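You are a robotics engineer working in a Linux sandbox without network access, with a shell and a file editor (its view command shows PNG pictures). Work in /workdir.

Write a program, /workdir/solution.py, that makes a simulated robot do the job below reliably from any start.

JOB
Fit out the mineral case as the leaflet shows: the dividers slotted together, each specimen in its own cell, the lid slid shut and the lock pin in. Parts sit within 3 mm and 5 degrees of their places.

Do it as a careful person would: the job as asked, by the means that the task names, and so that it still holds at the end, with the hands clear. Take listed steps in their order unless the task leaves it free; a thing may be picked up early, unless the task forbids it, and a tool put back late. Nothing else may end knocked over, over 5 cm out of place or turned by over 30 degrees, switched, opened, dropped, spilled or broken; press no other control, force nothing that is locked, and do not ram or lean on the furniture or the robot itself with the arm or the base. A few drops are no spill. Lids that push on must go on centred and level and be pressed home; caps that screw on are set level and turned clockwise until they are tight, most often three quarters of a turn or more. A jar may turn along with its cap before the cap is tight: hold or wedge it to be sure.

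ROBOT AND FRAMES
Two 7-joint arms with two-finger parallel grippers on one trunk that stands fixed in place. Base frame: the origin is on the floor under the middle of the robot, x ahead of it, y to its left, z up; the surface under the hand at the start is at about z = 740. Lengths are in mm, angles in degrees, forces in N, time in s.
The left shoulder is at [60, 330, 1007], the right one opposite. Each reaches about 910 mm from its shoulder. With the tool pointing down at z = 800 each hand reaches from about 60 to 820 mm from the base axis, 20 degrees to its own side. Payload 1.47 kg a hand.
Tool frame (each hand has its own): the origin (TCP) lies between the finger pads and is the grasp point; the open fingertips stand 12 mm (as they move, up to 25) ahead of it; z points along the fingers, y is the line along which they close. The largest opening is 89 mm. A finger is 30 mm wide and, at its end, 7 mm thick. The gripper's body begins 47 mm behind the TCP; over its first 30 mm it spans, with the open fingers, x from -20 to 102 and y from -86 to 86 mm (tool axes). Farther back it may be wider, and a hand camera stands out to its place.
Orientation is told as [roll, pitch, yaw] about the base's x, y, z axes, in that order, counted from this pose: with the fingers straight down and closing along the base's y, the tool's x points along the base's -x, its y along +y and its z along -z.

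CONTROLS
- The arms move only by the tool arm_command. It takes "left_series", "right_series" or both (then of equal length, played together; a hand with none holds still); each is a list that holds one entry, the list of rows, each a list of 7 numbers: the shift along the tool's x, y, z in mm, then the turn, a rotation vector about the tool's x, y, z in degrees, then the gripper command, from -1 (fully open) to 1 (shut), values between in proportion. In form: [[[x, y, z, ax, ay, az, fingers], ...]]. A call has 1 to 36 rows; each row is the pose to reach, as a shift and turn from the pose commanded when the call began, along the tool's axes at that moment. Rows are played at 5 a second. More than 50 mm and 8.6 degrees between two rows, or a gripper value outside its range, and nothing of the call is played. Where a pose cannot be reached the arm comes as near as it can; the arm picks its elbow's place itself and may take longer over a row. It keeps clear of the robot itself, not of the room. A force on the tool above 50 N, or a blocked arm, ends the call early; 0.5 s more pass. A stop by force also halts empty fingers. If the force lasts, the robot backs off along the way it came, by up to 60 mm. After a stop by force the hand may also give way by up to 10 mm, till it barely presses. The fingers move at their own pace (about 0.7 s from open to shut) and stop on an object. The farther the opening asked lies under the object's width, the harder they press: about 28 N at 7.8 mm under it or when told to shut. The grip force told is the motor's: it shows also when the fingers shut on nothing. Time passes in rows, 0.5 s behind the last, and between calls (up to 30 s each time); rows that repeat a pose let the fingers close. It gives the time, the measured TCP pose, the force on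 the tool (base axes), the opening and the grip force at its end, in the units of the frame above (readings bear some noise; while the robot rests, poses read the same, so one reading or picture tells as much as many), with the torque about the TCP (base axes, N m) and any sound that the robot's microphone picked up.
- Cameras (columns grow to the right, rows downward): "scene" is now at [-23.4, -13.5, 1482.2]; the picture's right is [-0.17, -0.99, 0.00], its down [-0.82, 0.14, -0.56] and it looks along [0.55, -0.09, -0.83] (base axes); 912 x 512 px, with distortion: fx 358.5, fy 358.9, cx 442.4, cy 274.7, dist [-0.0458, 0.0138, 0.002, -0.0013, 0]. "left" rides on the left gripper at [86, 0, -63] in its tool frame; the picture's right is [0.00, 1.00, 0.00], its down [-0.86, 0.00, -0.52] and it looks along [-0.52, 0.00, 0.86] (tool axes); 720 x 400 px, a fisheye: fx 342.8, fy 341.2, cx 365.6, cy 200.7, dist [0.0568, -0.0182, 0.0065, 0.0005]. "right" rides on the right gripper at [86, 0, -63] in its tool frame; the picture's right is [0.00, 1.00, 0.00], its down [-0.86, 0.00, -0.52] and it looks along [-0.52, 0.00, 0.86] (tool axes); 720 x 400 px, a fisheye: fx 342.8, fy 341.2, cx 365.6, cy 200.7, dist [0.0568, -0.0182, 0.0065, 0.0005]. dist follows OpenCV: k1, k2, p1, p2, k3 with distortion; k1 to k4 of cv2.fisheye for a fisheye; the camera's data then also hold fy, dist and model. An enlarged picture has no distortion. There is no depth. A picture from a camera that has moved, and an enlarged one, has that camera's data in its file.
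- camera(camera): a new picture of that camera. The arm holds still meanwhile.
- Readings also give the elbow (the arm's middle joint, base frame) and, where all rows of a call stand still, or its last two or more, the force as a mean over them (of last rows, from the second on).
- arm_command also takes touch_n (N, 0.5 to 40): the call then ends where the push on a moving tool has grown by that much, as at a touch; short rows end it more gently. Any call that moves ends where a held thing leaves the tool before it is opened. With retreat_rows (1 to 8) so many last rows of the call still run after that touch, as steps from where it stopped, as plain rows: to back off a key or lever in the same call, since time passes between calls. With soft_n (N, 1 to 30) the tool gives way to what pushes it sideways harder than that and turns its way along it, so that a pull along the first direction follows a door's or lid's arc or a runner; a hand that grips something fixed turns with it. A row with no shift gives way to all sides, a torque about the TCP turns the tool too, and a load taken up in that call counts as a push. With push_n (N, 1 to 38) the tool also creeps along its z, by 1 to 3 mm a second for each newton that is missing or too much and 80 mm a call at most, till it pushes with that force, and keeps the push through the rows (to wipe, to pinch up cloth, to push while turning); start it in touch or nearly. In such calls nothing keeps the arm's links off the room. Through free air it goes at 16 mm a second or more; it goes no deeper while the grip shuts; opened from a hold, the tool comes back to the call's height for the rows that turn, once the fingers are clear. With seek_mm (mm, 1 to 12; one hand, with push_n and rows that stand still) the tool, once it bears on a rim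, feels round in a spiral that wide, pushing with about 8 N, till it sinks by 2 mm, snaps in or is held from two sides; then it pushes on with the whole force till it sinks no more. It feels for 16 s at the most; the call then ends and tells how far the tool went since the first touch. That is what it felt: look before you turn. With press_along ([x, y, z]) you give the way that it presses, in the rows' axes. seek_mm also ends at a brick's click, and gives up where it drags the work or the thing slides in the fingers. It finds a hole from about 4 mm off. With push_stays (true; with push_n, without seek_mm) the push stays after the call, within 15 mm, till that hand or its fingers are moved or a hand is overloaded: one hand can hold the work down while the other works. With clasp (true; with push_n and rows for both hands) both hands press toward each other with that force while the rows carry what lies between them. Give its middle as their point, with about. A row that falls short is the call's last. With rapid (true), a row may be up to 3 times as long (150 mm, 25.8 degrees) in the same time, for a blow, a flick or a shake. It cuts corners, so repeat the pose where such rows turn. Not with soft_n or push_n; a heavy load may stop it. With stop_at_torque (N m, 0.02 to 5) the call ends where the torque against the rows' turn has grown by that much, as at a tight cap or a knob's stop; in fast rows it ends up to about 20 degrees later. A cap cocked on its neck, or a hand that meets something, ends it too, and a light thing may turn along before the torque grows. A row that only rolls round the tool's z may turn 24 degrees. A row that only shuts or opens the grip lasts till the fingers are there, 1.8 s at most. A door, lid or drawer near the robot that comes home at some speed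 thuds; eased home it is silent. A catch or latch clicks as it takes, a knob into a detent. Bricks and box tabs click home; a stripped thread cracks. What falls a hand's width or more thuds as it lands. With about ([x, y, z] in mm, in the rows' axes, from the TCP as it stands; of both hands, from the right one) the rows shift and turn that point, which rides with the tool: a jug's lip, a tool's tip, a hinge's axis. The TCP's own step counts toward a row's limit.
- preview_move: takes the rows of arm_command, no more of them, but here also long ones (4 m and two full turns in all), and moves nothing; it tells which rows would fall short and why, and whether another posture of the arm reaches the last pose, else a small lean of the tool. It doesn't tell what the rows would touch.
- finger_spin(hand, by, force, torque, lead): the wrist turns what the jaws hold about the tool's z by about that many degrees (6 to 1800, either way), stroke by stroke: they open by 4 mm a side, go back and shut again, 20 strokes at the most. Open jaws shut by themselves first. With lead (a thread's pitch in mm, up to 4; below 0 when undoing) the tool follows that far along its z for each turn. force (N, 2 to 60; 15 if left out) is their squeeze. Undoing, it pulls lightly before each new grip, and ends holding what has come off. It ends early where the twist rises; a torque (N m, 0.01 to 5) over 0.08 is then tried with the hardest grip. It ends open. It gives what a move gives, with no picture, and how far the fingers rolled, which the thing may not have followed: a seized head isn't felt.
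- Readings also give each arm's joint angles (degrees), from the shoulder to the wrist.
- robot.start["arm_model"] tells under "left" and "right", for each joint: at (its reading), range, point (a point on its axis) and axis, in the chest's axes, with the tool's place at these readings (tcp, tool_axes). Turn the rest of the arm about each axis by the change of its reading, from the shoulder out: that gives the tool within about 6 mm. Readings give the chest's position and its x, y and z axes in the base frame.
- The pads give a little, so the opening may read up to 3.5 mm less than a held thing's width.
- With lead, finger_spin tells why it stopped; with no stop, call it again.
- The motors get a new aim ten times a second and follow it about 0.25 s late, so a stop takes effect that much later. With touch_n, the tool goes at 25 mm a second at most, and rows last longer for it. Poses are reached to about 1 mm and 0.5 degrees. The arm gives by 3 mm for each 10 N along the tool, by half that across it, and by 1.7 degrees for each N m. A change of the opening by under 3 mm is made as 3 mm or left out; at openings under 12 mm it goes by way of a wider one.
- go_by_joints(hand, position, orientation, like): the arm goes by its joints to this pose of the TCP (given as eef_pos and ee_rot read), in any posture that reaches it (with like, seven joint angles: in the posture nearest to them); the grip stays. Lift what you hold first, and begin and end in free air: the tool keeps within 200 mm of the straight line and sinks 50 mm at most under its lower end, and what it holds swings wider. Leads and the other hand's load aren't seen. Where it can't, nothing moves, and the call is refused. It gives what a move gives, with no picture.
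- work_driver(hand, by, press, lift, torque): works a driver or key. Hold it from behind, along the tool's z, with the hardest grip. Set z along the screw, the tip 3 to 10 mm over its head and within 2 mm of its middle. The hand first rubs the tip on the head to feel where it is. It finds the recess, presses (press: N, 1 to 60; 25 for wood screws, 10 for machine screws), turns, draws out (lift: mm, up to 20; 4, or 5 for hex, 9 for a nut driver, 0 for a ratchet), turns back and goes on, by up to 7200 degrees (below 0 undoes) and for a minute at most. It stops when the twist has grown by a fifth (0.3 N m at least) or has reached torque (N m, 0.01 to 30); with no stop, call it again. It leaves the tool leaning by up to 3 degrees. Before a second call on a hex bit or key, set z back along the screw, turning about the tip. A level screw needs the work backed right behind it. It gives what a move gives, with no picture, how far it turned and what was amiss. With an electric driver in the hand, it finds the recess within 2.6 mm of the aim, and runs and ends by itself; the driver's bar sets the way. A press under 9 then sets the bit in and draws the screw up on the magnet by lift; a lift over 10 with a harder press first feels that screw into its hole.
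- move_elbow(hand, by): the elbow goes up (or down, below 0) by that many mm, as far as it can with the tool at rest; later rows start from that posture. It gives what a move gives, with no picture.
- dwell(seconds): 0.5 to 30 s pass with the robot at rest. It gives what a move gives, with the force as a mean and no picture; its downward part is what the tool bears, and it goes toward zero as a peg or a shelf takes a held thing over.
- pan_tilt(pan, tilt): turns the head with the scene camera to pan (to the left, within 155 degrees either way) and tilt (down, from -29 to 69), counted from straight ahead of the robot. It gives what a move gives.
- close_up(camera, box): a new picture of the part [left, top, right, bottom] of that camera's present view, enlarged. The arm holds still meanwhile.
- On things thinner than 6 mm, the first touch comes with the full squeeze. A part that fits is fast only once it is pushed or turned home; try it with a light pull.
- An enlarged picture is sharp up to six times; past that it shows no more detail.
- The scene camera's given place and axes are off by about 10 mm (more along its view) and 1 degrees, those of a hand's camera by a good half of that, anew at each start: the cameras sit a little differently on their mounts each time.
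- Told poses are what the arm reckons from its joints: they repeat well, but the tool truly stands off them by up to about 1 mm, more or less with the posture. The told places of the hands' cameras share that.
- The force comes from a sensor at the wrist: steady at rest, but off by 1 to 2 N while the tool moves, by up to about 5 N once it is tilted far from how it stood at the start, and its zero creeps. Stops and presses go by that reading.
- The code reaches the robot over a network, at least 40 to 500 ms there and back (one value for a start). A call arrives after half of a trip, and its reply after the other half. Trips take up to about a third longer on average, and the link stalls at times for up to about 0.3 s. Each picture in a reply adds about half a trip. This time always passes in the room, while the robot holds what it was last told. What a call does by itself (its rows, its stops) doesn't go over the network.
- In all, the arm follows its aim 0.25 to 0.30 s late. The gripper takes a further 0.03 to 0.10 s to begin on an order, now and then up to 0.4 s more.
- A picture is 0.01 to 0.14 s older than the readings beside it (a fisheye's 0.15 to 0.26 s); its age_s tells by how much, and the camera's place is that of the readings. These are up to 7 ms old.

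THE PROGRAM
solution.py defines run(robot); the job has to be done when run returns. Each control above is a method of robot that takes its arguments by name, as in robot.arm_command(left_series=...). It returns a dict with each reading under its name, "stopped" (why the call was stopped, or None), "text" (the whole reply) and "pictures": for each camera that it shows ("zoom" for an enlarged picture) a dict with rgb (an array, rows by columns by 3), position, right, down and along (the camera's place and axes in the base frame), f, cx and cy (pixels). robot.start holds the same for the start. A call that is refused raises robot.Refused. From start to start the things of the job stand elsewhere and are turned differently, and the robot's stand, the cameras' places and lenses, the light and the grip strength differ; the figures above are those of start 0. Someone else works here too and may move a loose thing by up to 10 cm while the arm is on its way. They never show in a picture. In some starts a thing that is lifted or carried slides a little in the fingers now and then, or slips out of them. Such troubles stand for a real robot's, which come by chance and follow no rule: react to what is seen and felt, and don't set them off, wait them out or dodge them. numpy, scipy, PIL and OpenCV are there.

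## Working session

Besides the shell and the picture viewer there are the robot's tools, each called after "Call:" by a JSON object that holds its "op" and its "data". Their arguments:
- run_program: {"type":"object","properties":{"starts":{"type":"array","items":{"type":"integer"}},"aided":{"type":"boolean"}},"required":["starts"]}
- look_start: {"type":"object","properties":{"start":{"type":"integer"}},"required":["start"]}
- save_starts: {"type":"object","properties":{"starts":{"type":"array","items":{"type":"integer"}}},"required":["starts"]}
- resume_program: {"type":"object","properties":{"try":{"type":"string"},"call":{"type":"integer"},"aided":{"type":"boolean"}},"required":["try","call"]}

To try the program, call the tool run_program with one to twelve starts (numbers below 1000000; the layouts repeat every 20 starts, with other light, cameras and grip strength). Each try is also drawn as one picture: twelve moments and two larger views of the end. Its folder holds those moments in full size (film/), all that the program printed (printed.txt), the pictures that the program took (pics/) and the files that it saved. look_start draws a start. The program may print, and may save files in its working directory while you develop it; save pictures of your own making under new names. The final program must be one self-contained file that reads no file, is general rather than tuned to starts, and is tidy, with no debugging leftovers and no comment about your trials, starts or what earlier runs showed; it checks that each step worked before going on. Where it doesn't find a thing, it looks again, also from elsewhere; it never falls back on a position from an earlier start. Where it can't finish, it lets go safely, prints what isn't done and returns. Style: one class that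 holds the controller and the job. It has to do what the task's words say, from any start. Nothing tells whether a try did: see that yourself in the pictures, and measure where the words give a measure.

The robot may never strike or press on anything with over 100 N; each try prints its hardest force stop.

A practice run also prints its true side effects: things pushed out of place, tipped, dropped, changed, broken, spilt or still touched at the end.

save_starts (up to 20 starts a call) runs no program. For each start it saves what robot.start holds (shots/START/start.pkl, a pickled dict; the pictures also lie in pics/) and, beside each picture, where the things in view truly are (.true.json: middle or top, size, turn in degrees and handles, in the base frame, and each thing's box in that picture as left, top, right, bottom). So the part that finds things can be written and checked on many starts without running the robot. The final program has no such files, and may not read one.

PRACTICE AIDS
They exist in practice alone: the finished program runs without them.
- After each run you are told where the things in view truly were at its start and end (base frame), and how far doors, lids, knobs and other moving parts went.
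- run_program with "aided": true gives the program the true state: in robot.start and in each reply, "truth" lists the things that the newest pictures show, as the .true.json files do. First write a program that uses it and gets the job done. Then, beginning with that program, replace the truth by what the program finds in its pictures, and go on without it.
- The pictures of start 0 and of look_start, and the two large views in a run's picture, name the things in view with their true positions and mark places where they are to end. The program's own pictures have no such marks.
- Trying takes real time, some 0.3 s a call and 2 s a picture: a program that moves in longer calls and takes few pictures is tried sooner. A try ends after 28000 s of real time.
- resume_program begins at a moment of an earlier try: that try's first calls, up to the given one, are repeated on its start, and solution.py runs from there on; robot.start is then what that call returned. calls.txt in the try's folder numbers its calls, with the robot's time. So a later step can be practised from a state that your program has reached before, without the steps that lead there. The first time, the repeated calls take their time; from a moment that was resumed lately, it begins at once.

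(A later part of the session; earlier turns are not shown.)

Call:
{"op": "run_program", "data": {"starts": [5,8], "aided": true}}

```text
start 5: the program ran to its end; ended at 1045 s after 454 calls; force stops 0; side effects: none; picture: runs/025_start5/film.png
truly, at the start (base frame, mm): mineral case middle [495.0, -158.0, 765.0], turned -90.0 degrees; short divider middle [340.0, -445.0, 757.0], turned -90.0 degrees; short divider middle [370.0, -445.0, 757.0], turned -90.0 degrees; short divider middle [400.0, -445.0, 757.0], turned -90.0 degrees; long divider middle [430.0, -445.0, 757.0], turned -90.0 degrees; long divider middle [460.0, -445.0, 757.0], turned -90.0 degrees; pyrite specimen middle [460.0, 305.0, 755.0], turned -23.0 degrees; malachite specimen middle [637.0, 327.0, 755.0], turned 160.0 degrees; quartz specimen middle [585.0, 217.0, 755.0], turned -55.0 degrees; garnet specimen middle [339.0, -52.0, 753.0], turned -101.0 degrees; lapis specimen middle [504.0, 65.0, 754.0], turned -87.0 degrees; calcite specimen middle [582.0, 128.0, 753.0], turned -125.0 degrees; obsidian specimen middle [363.0, 296.0, 755.0], turned 169.0 degrees; sulphur specimen middle [343.0, 95.0, 755.0], turned -174.0 degrees; amethyst specimen middle [470.0, 224.0, 755.0], turned -56.0 degrees; galena specimen middle [632.0, -140.0, 754.0], turned 172.0 degrees
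truly, at the end (base frame, mm): mineral case middle [493.0, -157.0, 765.0], turned -89.0 degrees; short divider middle [335.0, -447.0, 757.0], turned -90.0 degrees; short divider middle [366.0, -447.0, 757.0], turned -90.0 degrees; short divider middle [387.0, -447.0, 755.0], turned -90.0 degrees; long divider middle [466.0, -153.0, 757.0], turned 91.0 degrees; long divider middle [520.0, -153.0, 757.0], turned 91.0 degrees; pyrite specimen middle [460.0, 305.0, 755.0], turned -23.0 degrees; malachite specimen middle [637.0, 327.0, 755.0], turned 160.0 degrees; quartz specimen middle [585.0, 217.0, 755.0], turned -55.0 degrees; garnet specimen middle [339.0, -52.0, 753.0], turned -101.0 degrees; lapis specimen middle [504.0, 65.0, 754.0], turned -87.0 degrees; calcite specimen middle [582.0, 128.0, 753.0], turned -125.0 degrees; obsidian specimen middle [363.0, 296.0, 755.0], turned 169.0 degrees; sulphur specimen middle [343.0, 95.0, 755.0], turned -174.0 degrees; amethyst specimen middle [470.0, 224.0, 755.0], turned -56.0 degrees; galena specimen middle [632.0, -140.0, 754.0], turned 172.0 degrees
seat_divider(0,): it was lost on the way.
seat_divider(1,): it was lost on the way.
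seat_divider(2,): it was lost on the way.
seat_divider(2,): it does not go into its slots.
seat_divider(2,): it does not go into its slots.
seat_divider(2,): it does not go into its slots.
seat_divider(2,): it does not go into its slots.
Not done: divider 3, divider 4, divider 5, pyrite, malachite, quartz, garnet, lapis, calcite, obsidian, sulphur, amethyst, galena, rhodonite, amazonite, the lid, the pin

start 8: the program ran to its end; ended at 850 s after 415 calls; force stops 0; side effects: none; picture: runs/025_start8/film.png
truly, at the start (base frame, mm): mineral case middle [536.0, -159.0, 765.0], turned -87.0 degrees; short divider middle [390.0, -427.0, 757.0], turned -103.0 degrees; short divider middle [419.0, -434.0, 757.0], turned -103.0 degrees; short divider middle [448.0, -441.0, 757.0], turned -103.0 degrees; long divider middle [477.0, -447.0, 757.0], turned -103.0 degrees; long divider middle [507.0, -454.0, 757.0], turned -103.0 degrees; pyrite specimen middle [427.0, 339.0, 755.0], turned 51.0 degrees; malachite specimen middle [670.0, 235.0, 755.0], turned -96.0 degrees; quartz specimen middle [656.0, 312.0, 755.0], turned 118.0 degrees; garnet specimen middle [696.0, -135.0, 753.0], turned -154.0 degrees; lapis specimen middle [389.0, -33.0, 754.0], turned 174.0 degrees; calcite specimen middle [675.0, 22.0, 753.0], turned -66.0 degrees; obsidian specimen middle [560.0, 83.0, 755.0], turned -103.0 degrees; sulphur specimen middle [393.0, 231.0, 755.0], turned -100.0 degrees; amethyst specimen middle [469.0, 130.0, 755.0], turned -30.0 degrees; galena specimen middle [491.0, 215.0, 754.0], turned -135.0 degrees
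truly, at the end (base frame, mm): mineral case middle [534.0, -162.0, 765.0], turned -85.0 degrees; short divider middle [394.0, -429.0, 757.0], turned -103.0 degrees; short divider middle [449.0, -305.0, 742.0], turned -56.0 degrees; short divider middle [452.0, -442.0, 757.0], turned -103.0 degrees; long divider middle [411.0, -461.0, 758.0], turned 77.0 degrees; long divider middle [560.0, -156.0, 757.0], turned -85.0 degrees; pyrite specimen middle [427.0, 339.0, 755.0], turned 51.0 degrees; malachite specimen middle [670.0, 235.0, 755.0], turned -96.0 degrees; quartz specimen middle [656.0, 312.0, 755.0], turned 118.0 degrees; garnet specimen middle [696.0, -135.0, 753.0], turned -154.0 degrees; lapis specimen middle [389.0, -33.0, 754.0], turned 174.0 degrees; calcite specimen middle [675.0, 22.0, 753.0], turned -66.0 degrees; obsidian specimen middle [560.0, 83.0, 755.0], turned -103.0 degrees; sulphur specimen middle [393.0, 231.0, 755.0], turned -100.0 degrees; amethyst specimen middle [469.0, 130.0, 755.0], turned -30.0 degrees; galena specimen middle [491.0, 215.0, 754.0], turned -135.0 degrees
seat_divider(0,): it was lost on the way.
seat_divider(1,): it was lost on the way.
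seat_divider(1,): it was lost on the way.
seat_divider(2,): it was lost on the way.
seat_divider(2,): the fingers met something on their way down.
seat_divider(2,): it does not go into its slots.
seat_divider(2,): the fingers met something on their way down.
seat_divider(2,): the fingers met something on their way down.
Not done: divider 3, divider 4, divider 5, pyrite, malachite, quartz, garnet, lapis, calcite, obsidian, sulphur, amethyst, galena, rhodonite, amazonite, the lid, the pin
```

```bash
cd /workdir && ls && wc -l src/*
```

```text
__pycache__
ba.py
build.sh
colours.pkl
dev.py
drop.py
dsets.py
e1.py
e2.py
e3.py
e4.py
e5.py
e6.py
e7.py
e8.py
e9.py
ed.py
f2.py
f3.py
fit.py
ik.py
lab.py
lay.py
lg
main.py
mon.py
off.py
p1.py
p2.py
p3.py
p4.py
p5.py
pics
r1.py
r2.py
r3.py
r4.py
r5.py
r6.py
refit.pkl
refit0.pkl
runs
shots
sm
solution.py
src
start0
state.pkl
survey.pkl
t1.py
t10.py
t11.py
t12.py
t13.py
t14.py
t15.py
t16.py
t17.py
t18.py
t19.py
t2.py
t20.py
t21.py
t22.py
t23.py
t24.py
t25.py
t26.py
t3.py
t4.py
t5.py
t6.py
t7.py
t8.py
t9.py
v.py
xs.py
  164 src/00_head.py
   27 src/10_init.py
   97 src/20_motion.py
   84 src/25_hands.py
  102 src/30_camera.py
  112 src/40_models.py
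  225 src/50_fit.py
  232 src/60_table.py
  188 src/70_case.py
  414 src/80_job.py
 1645 total
Ctx+2: roam()/views_round()/bar_model written (r3.py offline test on run 023 = forced drops by drop.py Collect); handover IK: LEFT=shift(430,y,930)@rot(x,90)@rot(z,roll), like (4,15,0,140,94,88,-65) roll 0=camera fwd, -90 down (J7 25), +90 up (-155)
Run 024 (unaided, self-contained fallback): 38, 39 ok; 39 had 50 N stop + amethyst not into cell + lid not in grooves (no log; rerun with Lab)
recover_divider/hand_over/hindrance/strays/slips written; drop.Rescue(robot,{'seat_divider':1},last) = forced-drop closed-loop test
```

```bash
cd /workdir && cat src/80_job.py
```

```text
    # ---------------------------------------------------------------- dividers

    def seat_divider(self, number):
        self.bring_case(self.fillable)
        kind, seat = DIVIDER_SEATS[number]
        if not (kind in self.slips and self.recover_divider(kind)):
            self.take_divider(kind)
        for _ in range(3):
            if self.enter_divider(kind, seat):
                self.release("right", 14.0)
                self.seated.append(number)
                return
            wall = self.case @ WALL_TOPS[kind]
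            level = wall @ self.better_end(kind, wall) @ DIVIDER_GRIP[kind]
            self.carry("right", shift(0, 0, 25) @ level)
            self.feel("right", shift(0, 0, -8) @ level, 10.0)
        raise RuntimeError("it does not go into its slots")

    def better_end(self, kind, pose):
        """The turn to that end of a divider at which the right wrist grips it more easily."""
        return min((np.eye(4), rot("z", 180.0)), key=lambda end: abs(self.roll("right", pose @ end @ DIVIDER_GRIP[kind])))

    def take_divider(self, kind):
        hand, grip, pose = self.approach(
            kind, lambda pose: self.choose([self.better_end(kind, pose) @ DIVIDER_GRIP[kind]], [pose], ["right"]), 18.0, 110.0)
        self.grasp(hand, pose @ grip, (1.0, 6.0), 14.0)
        self.lift(hand)
        self.loose[kind].pop(0)

    def enter_divider(self, kind, seat):
        """Lowers the divider in the right hand into its slots, and tells whether it is down in them.
        It has 1 mm of play between the walls, so its ends go in one after the other."""
        hand, half, end = "right", DIVIDER_LENGTH[kind] / 2.0, self.better_end(kind, self.case @ seat)
        held = self.align(hand, seat @ end @ shift(6, 0, 0), inv(DIVIDER_GRIP[kind]), 58.0,
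                          lambda view, pose: self.held_divider(view, pose, half))

        def hover(along, height, dip):
            return (self.case @ seat @ shift(along - half, 0, height) @ rot("y", -dip) @ shift(half, 0, 0)
                    @ end @ inv(held))

        dip = 4.0 if kind == "short" else 1.0
        self.move(hand, hover(2.5, 51.0, dip))
        if not self.move(hand, hover(2.5, 39.0, dip), hover(-0.5, 38.0, dip), hover(-0.5, 27.0, dip),
                         hover(0.0, 26.0, 0.0), stride=1.8, turn=1.5, touch_n=6.0):
            return False
        above = self.feel(hand, hover(0.0, -4.0, 0.0), 6.0, 3.0) - 4.0
        if 2.5 < above < 14.0:
            self.feel(hand, hover(0.0, -8.0, 0.0), 20.0)
            self.move(hand, shift(0, 0, 4) @ self.aim[hand])
            above = self.feel(hand, hover(0.0, -4.0, 0.0), 6.0) - 4.0
        return above < 3.5 and self.gap(hand) > 1.5

    def held_divider(self, view, pose, half):
        """The end that lies under the camera tells where the divider is."""
        sides = self.outline([((1 - half, -2, 20), (12 - half, -2, 20), 0.5),
                              ((12 - half, 2, 20), (1 - half, 2, 20), 0.5)], 0.0)
        end = [((-half, 1.0, 0), (-half, -1.0, 0), 0.1)]
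        for edges, spread in ((sides, (0, 5, 0, 0, 0, 0)), (end, (10, 0, 0, 0, 0, 0))):
            pose = self.track(self.edge_model(edges, [], SHADES["wood on green"]), pose, [view], spread, 5.0).pose
        return pose

    def recover_divider(self, kind):
        """Takes up a divider that has slipped from the fingers. Tells whether there was one within reach."""
        model, half = self.bar_model(kind), DIVIDER_LENGTH[kind] / 2.0
        fits = self.strays(kind, model, SHADES["brass"], 70.0)
        racked = [fit for fit in fits if tilt_of(fit.pose) < 4.0 and abs(fit.pose[2, 3] - TABLE - 17.0) < 2.5
                  and self.beside_case(fit.pose, 10.0)]
        bar = next((fit.pose for fit in fits if fit.score > 0.67 and all(fit is not other for other in racked)), None)
        if bar is None:
            return False
        turn = max((0, 90, 180, 270), key=lambda turn: (bar @ rot("x", turn))[2, 2])
        width, bar = DIVIDER_HEIGHT if turn % 180 else 4.0, bar @ rot("x", turn)
        bank = np.degrees(np.arctan2(bar[2, 1], bar[2, 2]))
        bar = bar @ rot("x", np.clip(bank, -15.0, 15.0) - bank)
        others = [(fit.pose, model.boxes) for fit in racked if fit.score > 0.45]
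        options = [(self.hindrance(middle @ grip, width + 12.0, others) + abs(x) / 30.0 + 2.0 * self.random.random(), middle, grip)
                   for middle in (bar, bar @ rot("z", 180.0)) for x in np.arange(0.0, half, 6.0)
                   for grip in grips(-x, 0, 2, (0,)) if self.usable("right", middle @ grip)]
        if not options:
            return False
        _, middle, grip = min(options, key=lambda option: option[0])
        self.go("right", middle @ grip @ shift(0, 0, -60), width + 12.0)
        self.grasp("right", middle @ grip @ shift(0, 0, 6), (width - 4.0, width + 2.5), width + 12.0, 8.5)
        held = inv(self.aim["right"]) @ middle
        self.lift("right")
        self.carry("right", shift(0, 0, 900.0 - self.aim["right"][2, 3]) @ self.aim["right"])
        try:
            self.go_by_joints("left", *BEFORE_HANDOVER)
            self.hand_over(kind, held, width)
        finally:
            self.set_gap("left", 60.0)
            self.move("left", self.aim["left"] @ shift(0, 0, -60), BEFORE_HANDOVER[0], stride=25.0)
            self.go_by_joints("left", *PARKED["left"])
        self.load.origin = self.slips.pop(kind).origin
        return True

    def hand_over(self, kind, held, width):
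        """The left hand takes the divider by its end and turns its notches the right way,
        and the right hand takes it back by its faces. held is the pose of its middle in the right tool."""
        half = DIVIDER_LENGTH[kind] / 2.0
        middle = flat(*apply(HANDOVER, (0, 0, half + 2.0)), 90.0)
        self.carry("right", middle @ inv(held))
        start = HANDOVER @ rot("z", 0.0 if width > 4.0 else -90.0)
        self.move("left", start @ shift(0, 0, -60), gap=60.0)
        self.grasp("left", start, (1.0, 6.5), 60.0)
        self.set_gap("right", width + 12.0)
        self.move("right", shift(0, 0, 50) @ self.aim["right"], stride=12.0)
        self.move("right", middle @ DIVIDER_GRIP[kind] @ shift(0, 0, -90), gap=60.0)
        self.require(self.move("left", HANDOVER) and self.gap("left") > 1.5, "it was lost between the hands")
        model, bar = self.bar_model(kind), middle @ rot("x", 90.0)
        view = self.look("right", apply(bar, model.points), 30.0)
        fit = max((self.track(model, bar @ shift(x, 0, z), [view], (10, 0.5, 10, 0, 5, 0))
                   for x in (0, -4, 4) for z in (0, -4, 4, -8, 8)), key=lambda fit: fit.score)
        self.require(fit.score > 0.5, "it is not seen in the left hand")
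        contrast = 0.0
        for x in NOTCHES[kind]:
            tone, shown = self.sample(view, self.lattice(fit.pose @ rot("x", -90.0), (x - 8.0, x, x + 8.0), (-6.0, 6.0), 2.0), view.tone)
            contrast += shown.all() * np.diff(norm(tone[:, 1] - tone[:, ::2].mean(1), axis=1))[0]
        bar = fit.pose @ rot("x", 0.0 if (contrast > 0.0) == (kind == "long") else 180.0)
        turned = HANDOVER @ rot("z", np.copysign(90.0, bar[0, 2]))
        self.require(self.move("left", turned) and self.gap("left") > 1.5, "it was lost between the hands")
        goal = turned @ inv(HANDOVER) @ bar @ shift(0, 0, -DIVIDER_HEIGHT / 2.0) @ DIVIDER_GRIP[kind]
        self.move("right", goal @ shift(0, 0, -50), gap=18.0)
        self.grasp("right", goal, (1.0, 6.0), 14.0)

    # ---------------------------------------------------------------- specimens

    def place_specimen(self, name):
        self.bring_case(self.fillable)

        def direct(pose):
            return self.choose(SQUARE_GRIPS, [pose, self.case @ CELLS[name]], ["right"]) or self.choose(
                SQUARE_GRIPS, [pose, self.case @ CELLS[name]], ["left"])

        def plan(pose):
            return direct(pose) or self.choose(SPECIMEN_GRIPS, [pose])

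        for _ in range(4):
            hand, grip, pose = self.approach(name, plan, 46.0, 65.0)
            if tilt_of(grip) < 1.0 and abs(grip[1, 1]) > 0.9 and self.usable(hand, self.case @ CELLS[name] @ grip):
                break
            self.relay(name, hand, grip, pose)
        else:
            raise RuntimeError("no hand reaches both it and its cell")
        held = self.pick_specimen(hand, grip, pose)
        for _ in range(3):
            held = self.align(hand, CELLS[name], held, 52.0, self.held_specimen)
            goal = self.case @ CELLS[name] @ inv(held)
            self.move(hand, shift(0, 0, 49) @ goal)
            self.feel(hand, shift(0, 0, 25) @ goal, 4.0, 4.0)
            if self.feel(hand, shift(0, 0, 15) @ goal, 3.0, 1.5) < 1.5 and self.feel(hand, shift(0, 0, -1.5) @ goal, 4.0) < 6.0:
                self.release(hand, self.gap(hand) + 5.0, 75.0)
                self.filled.append(name)
                del self.loose[name]
                self.refit_case(self.look(hand))
                return
        raise RuntimeError("it does not go into its cell")

    def pick_specimen(self, hand, grip, pose):
        """Lifts a specimen and returns its pose in the tool's frame."""
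        self.grasp(hand, pose @ grip, (14.0, 36.0), 46.0)
        self.lift(hand, 15.0)
        view = self.look(hand, apply(self.aim[hand] @ inv(grip), corners((-32, 32), (-32, 32))))
        fit = self.find(self.models["specimen"], [view], view.tool @ inv(grip) @ shift(0, 2, 0), 6.0,
                        np.arange(-12, 13, 3), 0.7, 4, (5, 5, 3, 0, 0, 10))
        return inv(view.tool) @ fit.pose

    def held_specimen(self, view, pose):
        """A specimen can slide in the fingers only along their pads."""
        model = self.models["specimen"]
        fits = [self.track(model, pose @ shift(x, 0, z), [view], (5, 0, 5, 0, 0, 0), 1.5)
                for z in (0, -2, -4, -6, 2) for x in (0, -3, 3)]
        fit = max(fits, key=lambda fit: fit.score - 0.01 * norm(fit.pose[:3, 3] - pose[:3, 3]))
        return self.track(model, fit.pose, [view], (1, 1, 0, 0, 0, 3), 0.7).pose

    def relay(self, name, hand, grip, pose, taken=False):
        """Moves a specimen to a free spot from which the right hand can take it to its cell.
        If there is none, it moves another one away from such a spot instead."""
        cell = self.case @ CELLS[name]
        upright = [option for option in SQUARE_GRIPS if self.usable("right", cell @ option)] or SQUARE_GRIPS

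        def first_suitable(spots, spare):
            places = (flat(*spot, yaw_of(pose) + turn) for spot in spots
                      for turn in (0, 30, -30, 60, -60, 90, -90, 135, -135, 180))
            return next((place for place in places if self.usable(hand, place @ grip, 10.0)
                         and self.choose(upright, [place], ["right"], spare)), None)

        for room, spare in ((48.0, 40.0), (42.0, 10.0)):
            place = first_suitable(self.free_spots((pose[:3, 3] + cell[:3, 3]) / 2.0, room, taken), spare)
            if place is not None:
                self.grasp(hand, pose @ grip, (14.0, 40.0), 46.0)
                self.lift(hand)
                self.set_down(hand, place @ grip)
                self.loose[name] = [place]
                return
        others = [other for other in self.specimen_areas() if hand == "left" and other != name
                  and first_suitable([self.loose[other][0][:3, 3]], 30.0) is not None]
        self.require(others, "there is no free spot to pass it on")
        other = min(others, key=lambda other: self.loose[other][0][1, 3])
        self.relay(other, *self.approach(other, lambda it: self.choose(SPECIMEN_GRIPS, [it], ["right"]), 46.0, 65.0))

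    # ---------------------------------------------------------------- lid and pin

    def slide_lid(self):
        if self.loose["lid"] or not self.lid_on:
            self.lid_on = False
            self.enter_lid()
        for _ in range(3):
            lid = self.sight_lid()
            out = apply(inv(self.case), lid[:3, 3])[0]
            if out < 1.2:
                return
            choice = self.choose(LID_GRIPS, [lid, self.case @ shift(0, 0, LEDGE)])
            self.require(choice, "the lid's handle is out of reach")
            hand, grip = choice
            self.go(hand, lid @ grip @ shift(0, 0, -40), 36.0)
            self.grasp(hand, lid @ grip, (11.0, 19.0), 36.0)
            self.load = None
            self.feel(hand, self.case @ shift(-3.0, 0, LEDGE) @ grip, 12.0, 4.0)
            self.release(hand, 36.0)
        raise RuntimeError("the lid does not shut")

    def enter_lid(self):
        """Takes the lid by its handle, leads its nose into the grooves and slides it along them."""
        hand, _, _ = self.approach("lid", lambda pose: self.choose(LID_GRIPS, [pose]), 36.0, 150.0)
        self.locate_case(hand)
        self.bring_case(self.closable)
        hand, grip, pose = self.approach(
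            "lid", lambda pose: self.choose(LID_GRIPS, [pose, *self.lid_way(self.case)]), 36.0, 150.0)
        self.grasp(hand, pose @ grip, (11.0, 19.0), 36.0)
        self.lift(hand)

        def nose_at(x, y, z, dip, skew):
            return self.case @ flat(x, y, LEDGE + z, skew) @ rot("y", -dip) @ shift(-LID_NOSE, 0, 0) @ grip

        ready = shift(0, 0, 20) @ nose_at(*LID_ENTRY[0])
        if abs(self.roll(hand, ready) - self.roll(hand, self.aim[hand])) > 40.0:
            for end in (self.aim[hand], ready):
                self.carry(hand, flat(420.0, SHOULDER[hand][1], CRUISE, 180.0 - self.roll(hand, end) - yaw_of(grip))
                           @ shift(*-grip[:3, 3]) @ grip)
        self.carry(hand, ready)
        view = self.look(hand)
        grip = inv(self.held_lid(view, view.tool @ inv(grip))) @ view.tool
        free = self.force(hand)
        for point in LID_ENTRY:
            short = self.feel(hand, nose_at(*point), 4.0, 3.0 if point[0] > 90 else 4.0)
            if short > 3.0 or (self.force(hand) - free) @ self.case[:3, 0] > 2.5:
                if self.gap(hand) > 1.5:
                    self.move(hand, self.case @ shift(135.0 - LID_NOSE, 0, LEDGE + 1.0) @ grip, stride=6.0)
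                self.lid_on = self.gap(hand) < 1.5 and point[0] < 80
                raise RuntimeError("the lid does not run in its grooves")
        self.load, self.lid_on, self.loose["lid"] = None, True, []
        self.feel(hand, nose_at(LID_NOSE - 2.5, 0.0, 0.4, 0.0, 0.0), 8.0)
        self.release(hand, 36.0)

    def held_lid(self, view, pose):
        handle = shift(HOLE_X, 0.0, 10.0)
        starts = [(0, y, z, roll, 0, 0) for roll in (0, 2, -2, 4, -4, 6, -6) for z in (0, -3, -6) for y in (0, 3, -3)]
        fits = [self.track(self.models["lid"], pose @ handle @ nudge(start) @ inv(handle), [view],
                           (1, 3, 3, 0, 0.1, 0.1), 1.5, handle[:3, 3]) for start in starts]
        return max(fits, key=lambda fit: fit.score - 0.02 * norm(step_of(inv(pose) @ fit.pose))).pose

    def sight_lid(self, hands=tuple(SHOULDER)):
        """Finds the case again, and returns the pose of the lid in its grooves."""
        lid = self.case @ shift(0, 0, LEDGE)
        choice = self.choose(grips(HOLE_X - 30.0, 0, 140.0, (180, 90, 270, 0)), [lid], hands)
        self.require(choice, "the lid is out of sight")
        hand, above = choice
        self.go(hand, lid @ above, FULL_GAP)
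        view = self.look(hand)
        fit = self.find(self.case_model(), [view], self.case, 15.0, (-2, -1, 0, 1, 2), 1.0, spread=FLAT_ON_TABLE)
        self.require(fit.score > 0.5, "the case is not where it was")
        self.case = flat(*fit.pose[:2, 3], TABLE, yaw_of(fit.pose))
        fit = self.find(self.models["lid in grooves"], [view], fit.pose @ shift(110, 0, LEDGE), (115.0, 3.0), (0,),
                        1.0, 6, (10, 1, 0, 0, 0, 0.5))
        self.require(fit.score > 0.5, "the lid is not seen in its grooves")
        return flat(*fit.pose[:2, 3], TABLE + LEDGE, yaw_of(fit.pose))

    def can_lean(self, hand, pin, spare=0.0):
        """Whether the hand can take the leaning grip on the pin, with the lean across its forearm."""
        pose = pin @ LEANING_PIN_GRIP
        return self.usable(hand, pose, spare) and 45.0 + spare < abs(self.roll(hand, pose)) < 135.0 - spare

    def lock_lid(self):
        if not self.pin_in:
            self.insert_pin()
        above = self.press_pin()
        self.pin_in = above > -5.0
        self.require(abs(above) < 2.5, "the pin is not home")

    def insert_pin(self):
        """The pin lies flat and has to end upright, so it is gripped with the tool leaning by about
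        half a right angle, and put in with the tool leaning the other way."""
        self.survey()
        hand = next((hand for hand in SHOULDER if self.can_lean(hand, self.case @ PIN_SEAT)), None)
        self.require(hand, "the lock's hole is out of reach")
        seat = self.sight_lid([hand]) @ shift(0, 0, -LEDGE) @ PIN_SEAT
        pose = self.lay_pin_ready(hand)
        goal = pose @ LEANING_PIN_GRIP
        self.go(hand, shift(0, 0, 60) @ goal, 32.0)
        self.move(hand, shift(0, 0, 12) @ goal)
        self.require(self.feel(hand, shift(0, 0, -8) @ goal, 3.0, 2.0) < 16.0, "the fingers met something beside the pin")
        self.move(hand, shift(0, 0, 1) @ self.aim[hand])
        self.shut(hand, (10.0, 16.0), 32.0)
        view = self.look(hand, apply(pose, corners((-30, 40), (-30, 30))))
        fit = self.track(self.models["pin"], pose, [view])
        self.require(fit.score > 0.5, "the pin is not seen in the fingers")
        held = inv(view.tool) @ fit.pose
        self.require(self.move(hand, shift(0, 0, 25) @ self.aim[hand], stride=7.0), "it was lost as it was lifted")
        self.carry(hand, shift(0, 0, PIN_SHAFT + 30.0) @ seat @ inv(held))
        self.move(hand, shift(0, 0, PIN_SHAFT + 5.0) @ seat @ inv(held))
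        view = self.look(hand, apply(seat, corners((-45, 15), (-30, 30))))
        held = inv(view.tool) @ self.track(self.models["pin"], view.tool @ held, [view], (5, 2, 0, 0, 0, 3), 4.0).pose
        for miss in [0.0] + [radius * 1j ** quarter for radius in (2.0, 2.5 + 2.5j, 4.5) for quarter in range(4)]:
            goal = seat @ shift(0, miss.imag, miss.real) @ inv(held)
            self.move(hand, shift(0, 0, PIN_SHAFT + 4.0) @ goal)
            if self.feel(hand, shift(0, 0, 12) @ goal, 4.0, 2.0) < 6.0:
                break
            self.move(hand, shift(0, 0, 6) @ self.aim[hand])
        else:
            raise RuntimeError("the pin does not find its hole")
        self.require(self.gap(hand) > 1.5, "it was lost on the way")
        self.release(hand, 24.0)
        self.pin_in = True

    def lay_pin_ready(self, hand):
        """Lays the pin where that hand has room to take it with the leaning grip, unless it lies so."""
        def ready(pose, spare):
            behind = self.lattice(pose, np.arange(-180.0, -35.0, 10.0), np.arange(-70.0, 71.0, 10.0))
            return self.can_lean(hand, pose, spare) and not self.map_at(self.occupied, behind).any()

        def plan(pose):
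            return self.choose(PIN_GRIPS, [pose], [hand]) or self.choose(PIN_GRIPS, [pose])

        for _ in range(4):
            taker, grip, pose = self.approach("pin", plan, 32.0, 75.0)
            if taker == hand and ready(pose, 0.0):
                return pose
            places = [flat(x, y, TABLE + 7.0, self.bearing(hand, shift(x, y, 0)) + turn)
                      for x, y, _ in self.free_spots(pose[:3, 3], 50.0) for turn in (-90, 90)]
            place = next((place for place in places if ready(place, 25.0) and self.usable(taker, place @ grip, 10.0)
                          and self.choose(PIN_GRIPS, [place], [hand], 25.0)), None)
            if place is None and taker != hand:
                place = next((place for place in places if self.usable(taker, place @ grip, 10.0)
                              and self.choose(PIN_GRIPS, [place], [hand], 25.0)), None)
            self.require(place is not None, "there is no room to take the pin up")
            self.grasp(taker, pose @ grip, (10.0, 16.0), 32.0, 14.0)
            self.lift(taker)
            self.set_down(taker, place @ grip)
            self.loose["pin"] = [place]
        raise RuntimeError("the pin does not stay where it is laid")

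    def press_pin(self):
        """Presses where the pin's head belongs with the shut fingers. Returns how far it then stands
        above its place; if there is no pin, that is below zero."""
        top = grips(HOLE_X, 0, LEDGE + HANDLE_TOP + PIN_HEAD + 3.0, (180, 90, 270, 0))
        choice = self.choose(top, [self.case], sorted(SHOULDER, key=lambda hand: hand != self.active))
        self.require(choice, "the pin's head is out of reach")
        hand, goal = choice[0], self.case @ choice[1]
        self.go(hand, shift(0, 0, 30) @ goal, 0.0)
        above = self.feel(hand, shift(0, 0, -7) @ goal, 6.0) - 7.0
        if above > 1.5:
            self.feel(hand, shift(0, 0, -12) @ goal, 30.0)
            self.move(hand, shift(0, 0, 5) @ self.aim[hand])
            above = self.feel(hand, shift(0, 0, -7) @ goal, 6.0) - 7.0
        self.move(hand, shift(0, 0, 50) @ goal)
        return above

    # ---------------------------------------------------------------- the job

    def let_go(self):
        """Puts back what the working hand still holds, and draws the hand clear."""
        hand = self.active
        if hand is None:
            return
        if self.load and self.gap(hand) > 1.5:
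            try:
                self.set_down(hand, self.load.origin)
                return
            except RuntimeError as trouble:
                print(f"It could not be put back: {trouble}.")
        if self.load:
            here = self.aim[hand][:2, 3]
            back = self.load.origin[:2, 3] - here
            point = np.r_[here + back * min(0.5, 60.0 / (norm(back) + 1.0)), TABLE]
            self.slips[self.sought] = SimpleNamespace(hand=hand, point=point, origin=self.load.origin)
        self.release(hand, max(self.grip[hand], self.gap(hand) + 8.0))

    def attempt(self, step, *arguments):
        """Does a step; after trouble it lets go, looks at the table anew and tries again."""
        for number in range(5):
            try:
                if number and step != self.prepare:
                    self.survey()
                step(*arguments)
                return True
            except (RuntimeError, self.robot.Refused) as trouble:
                print(f"{step.__name__}{arguments}: {trouble}.")
                self.let_go()
        return False

    def run(self):
        steps = [("finding the case", self.prepare)]
        steps += [(f"divider {number + 1}", self.seat_divider, number) for number in range(len(DIVIDER_SEATS))]
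        steps += [(name, self.place_specimen, name) for name in CELLS]
        steps += [("the lid", self.slide_lid), ("the pin", self.lock_lid)]
        while steps and self.attempt(*steps[0][1:]):
            steps.pop(0)
        self.park()
        print("Not done: " + ", ".join(step[0] for step in steps) if steps else "The case is fitted out and locked.")


def run(robot):
    MineralCaseJob(robot).run()
```

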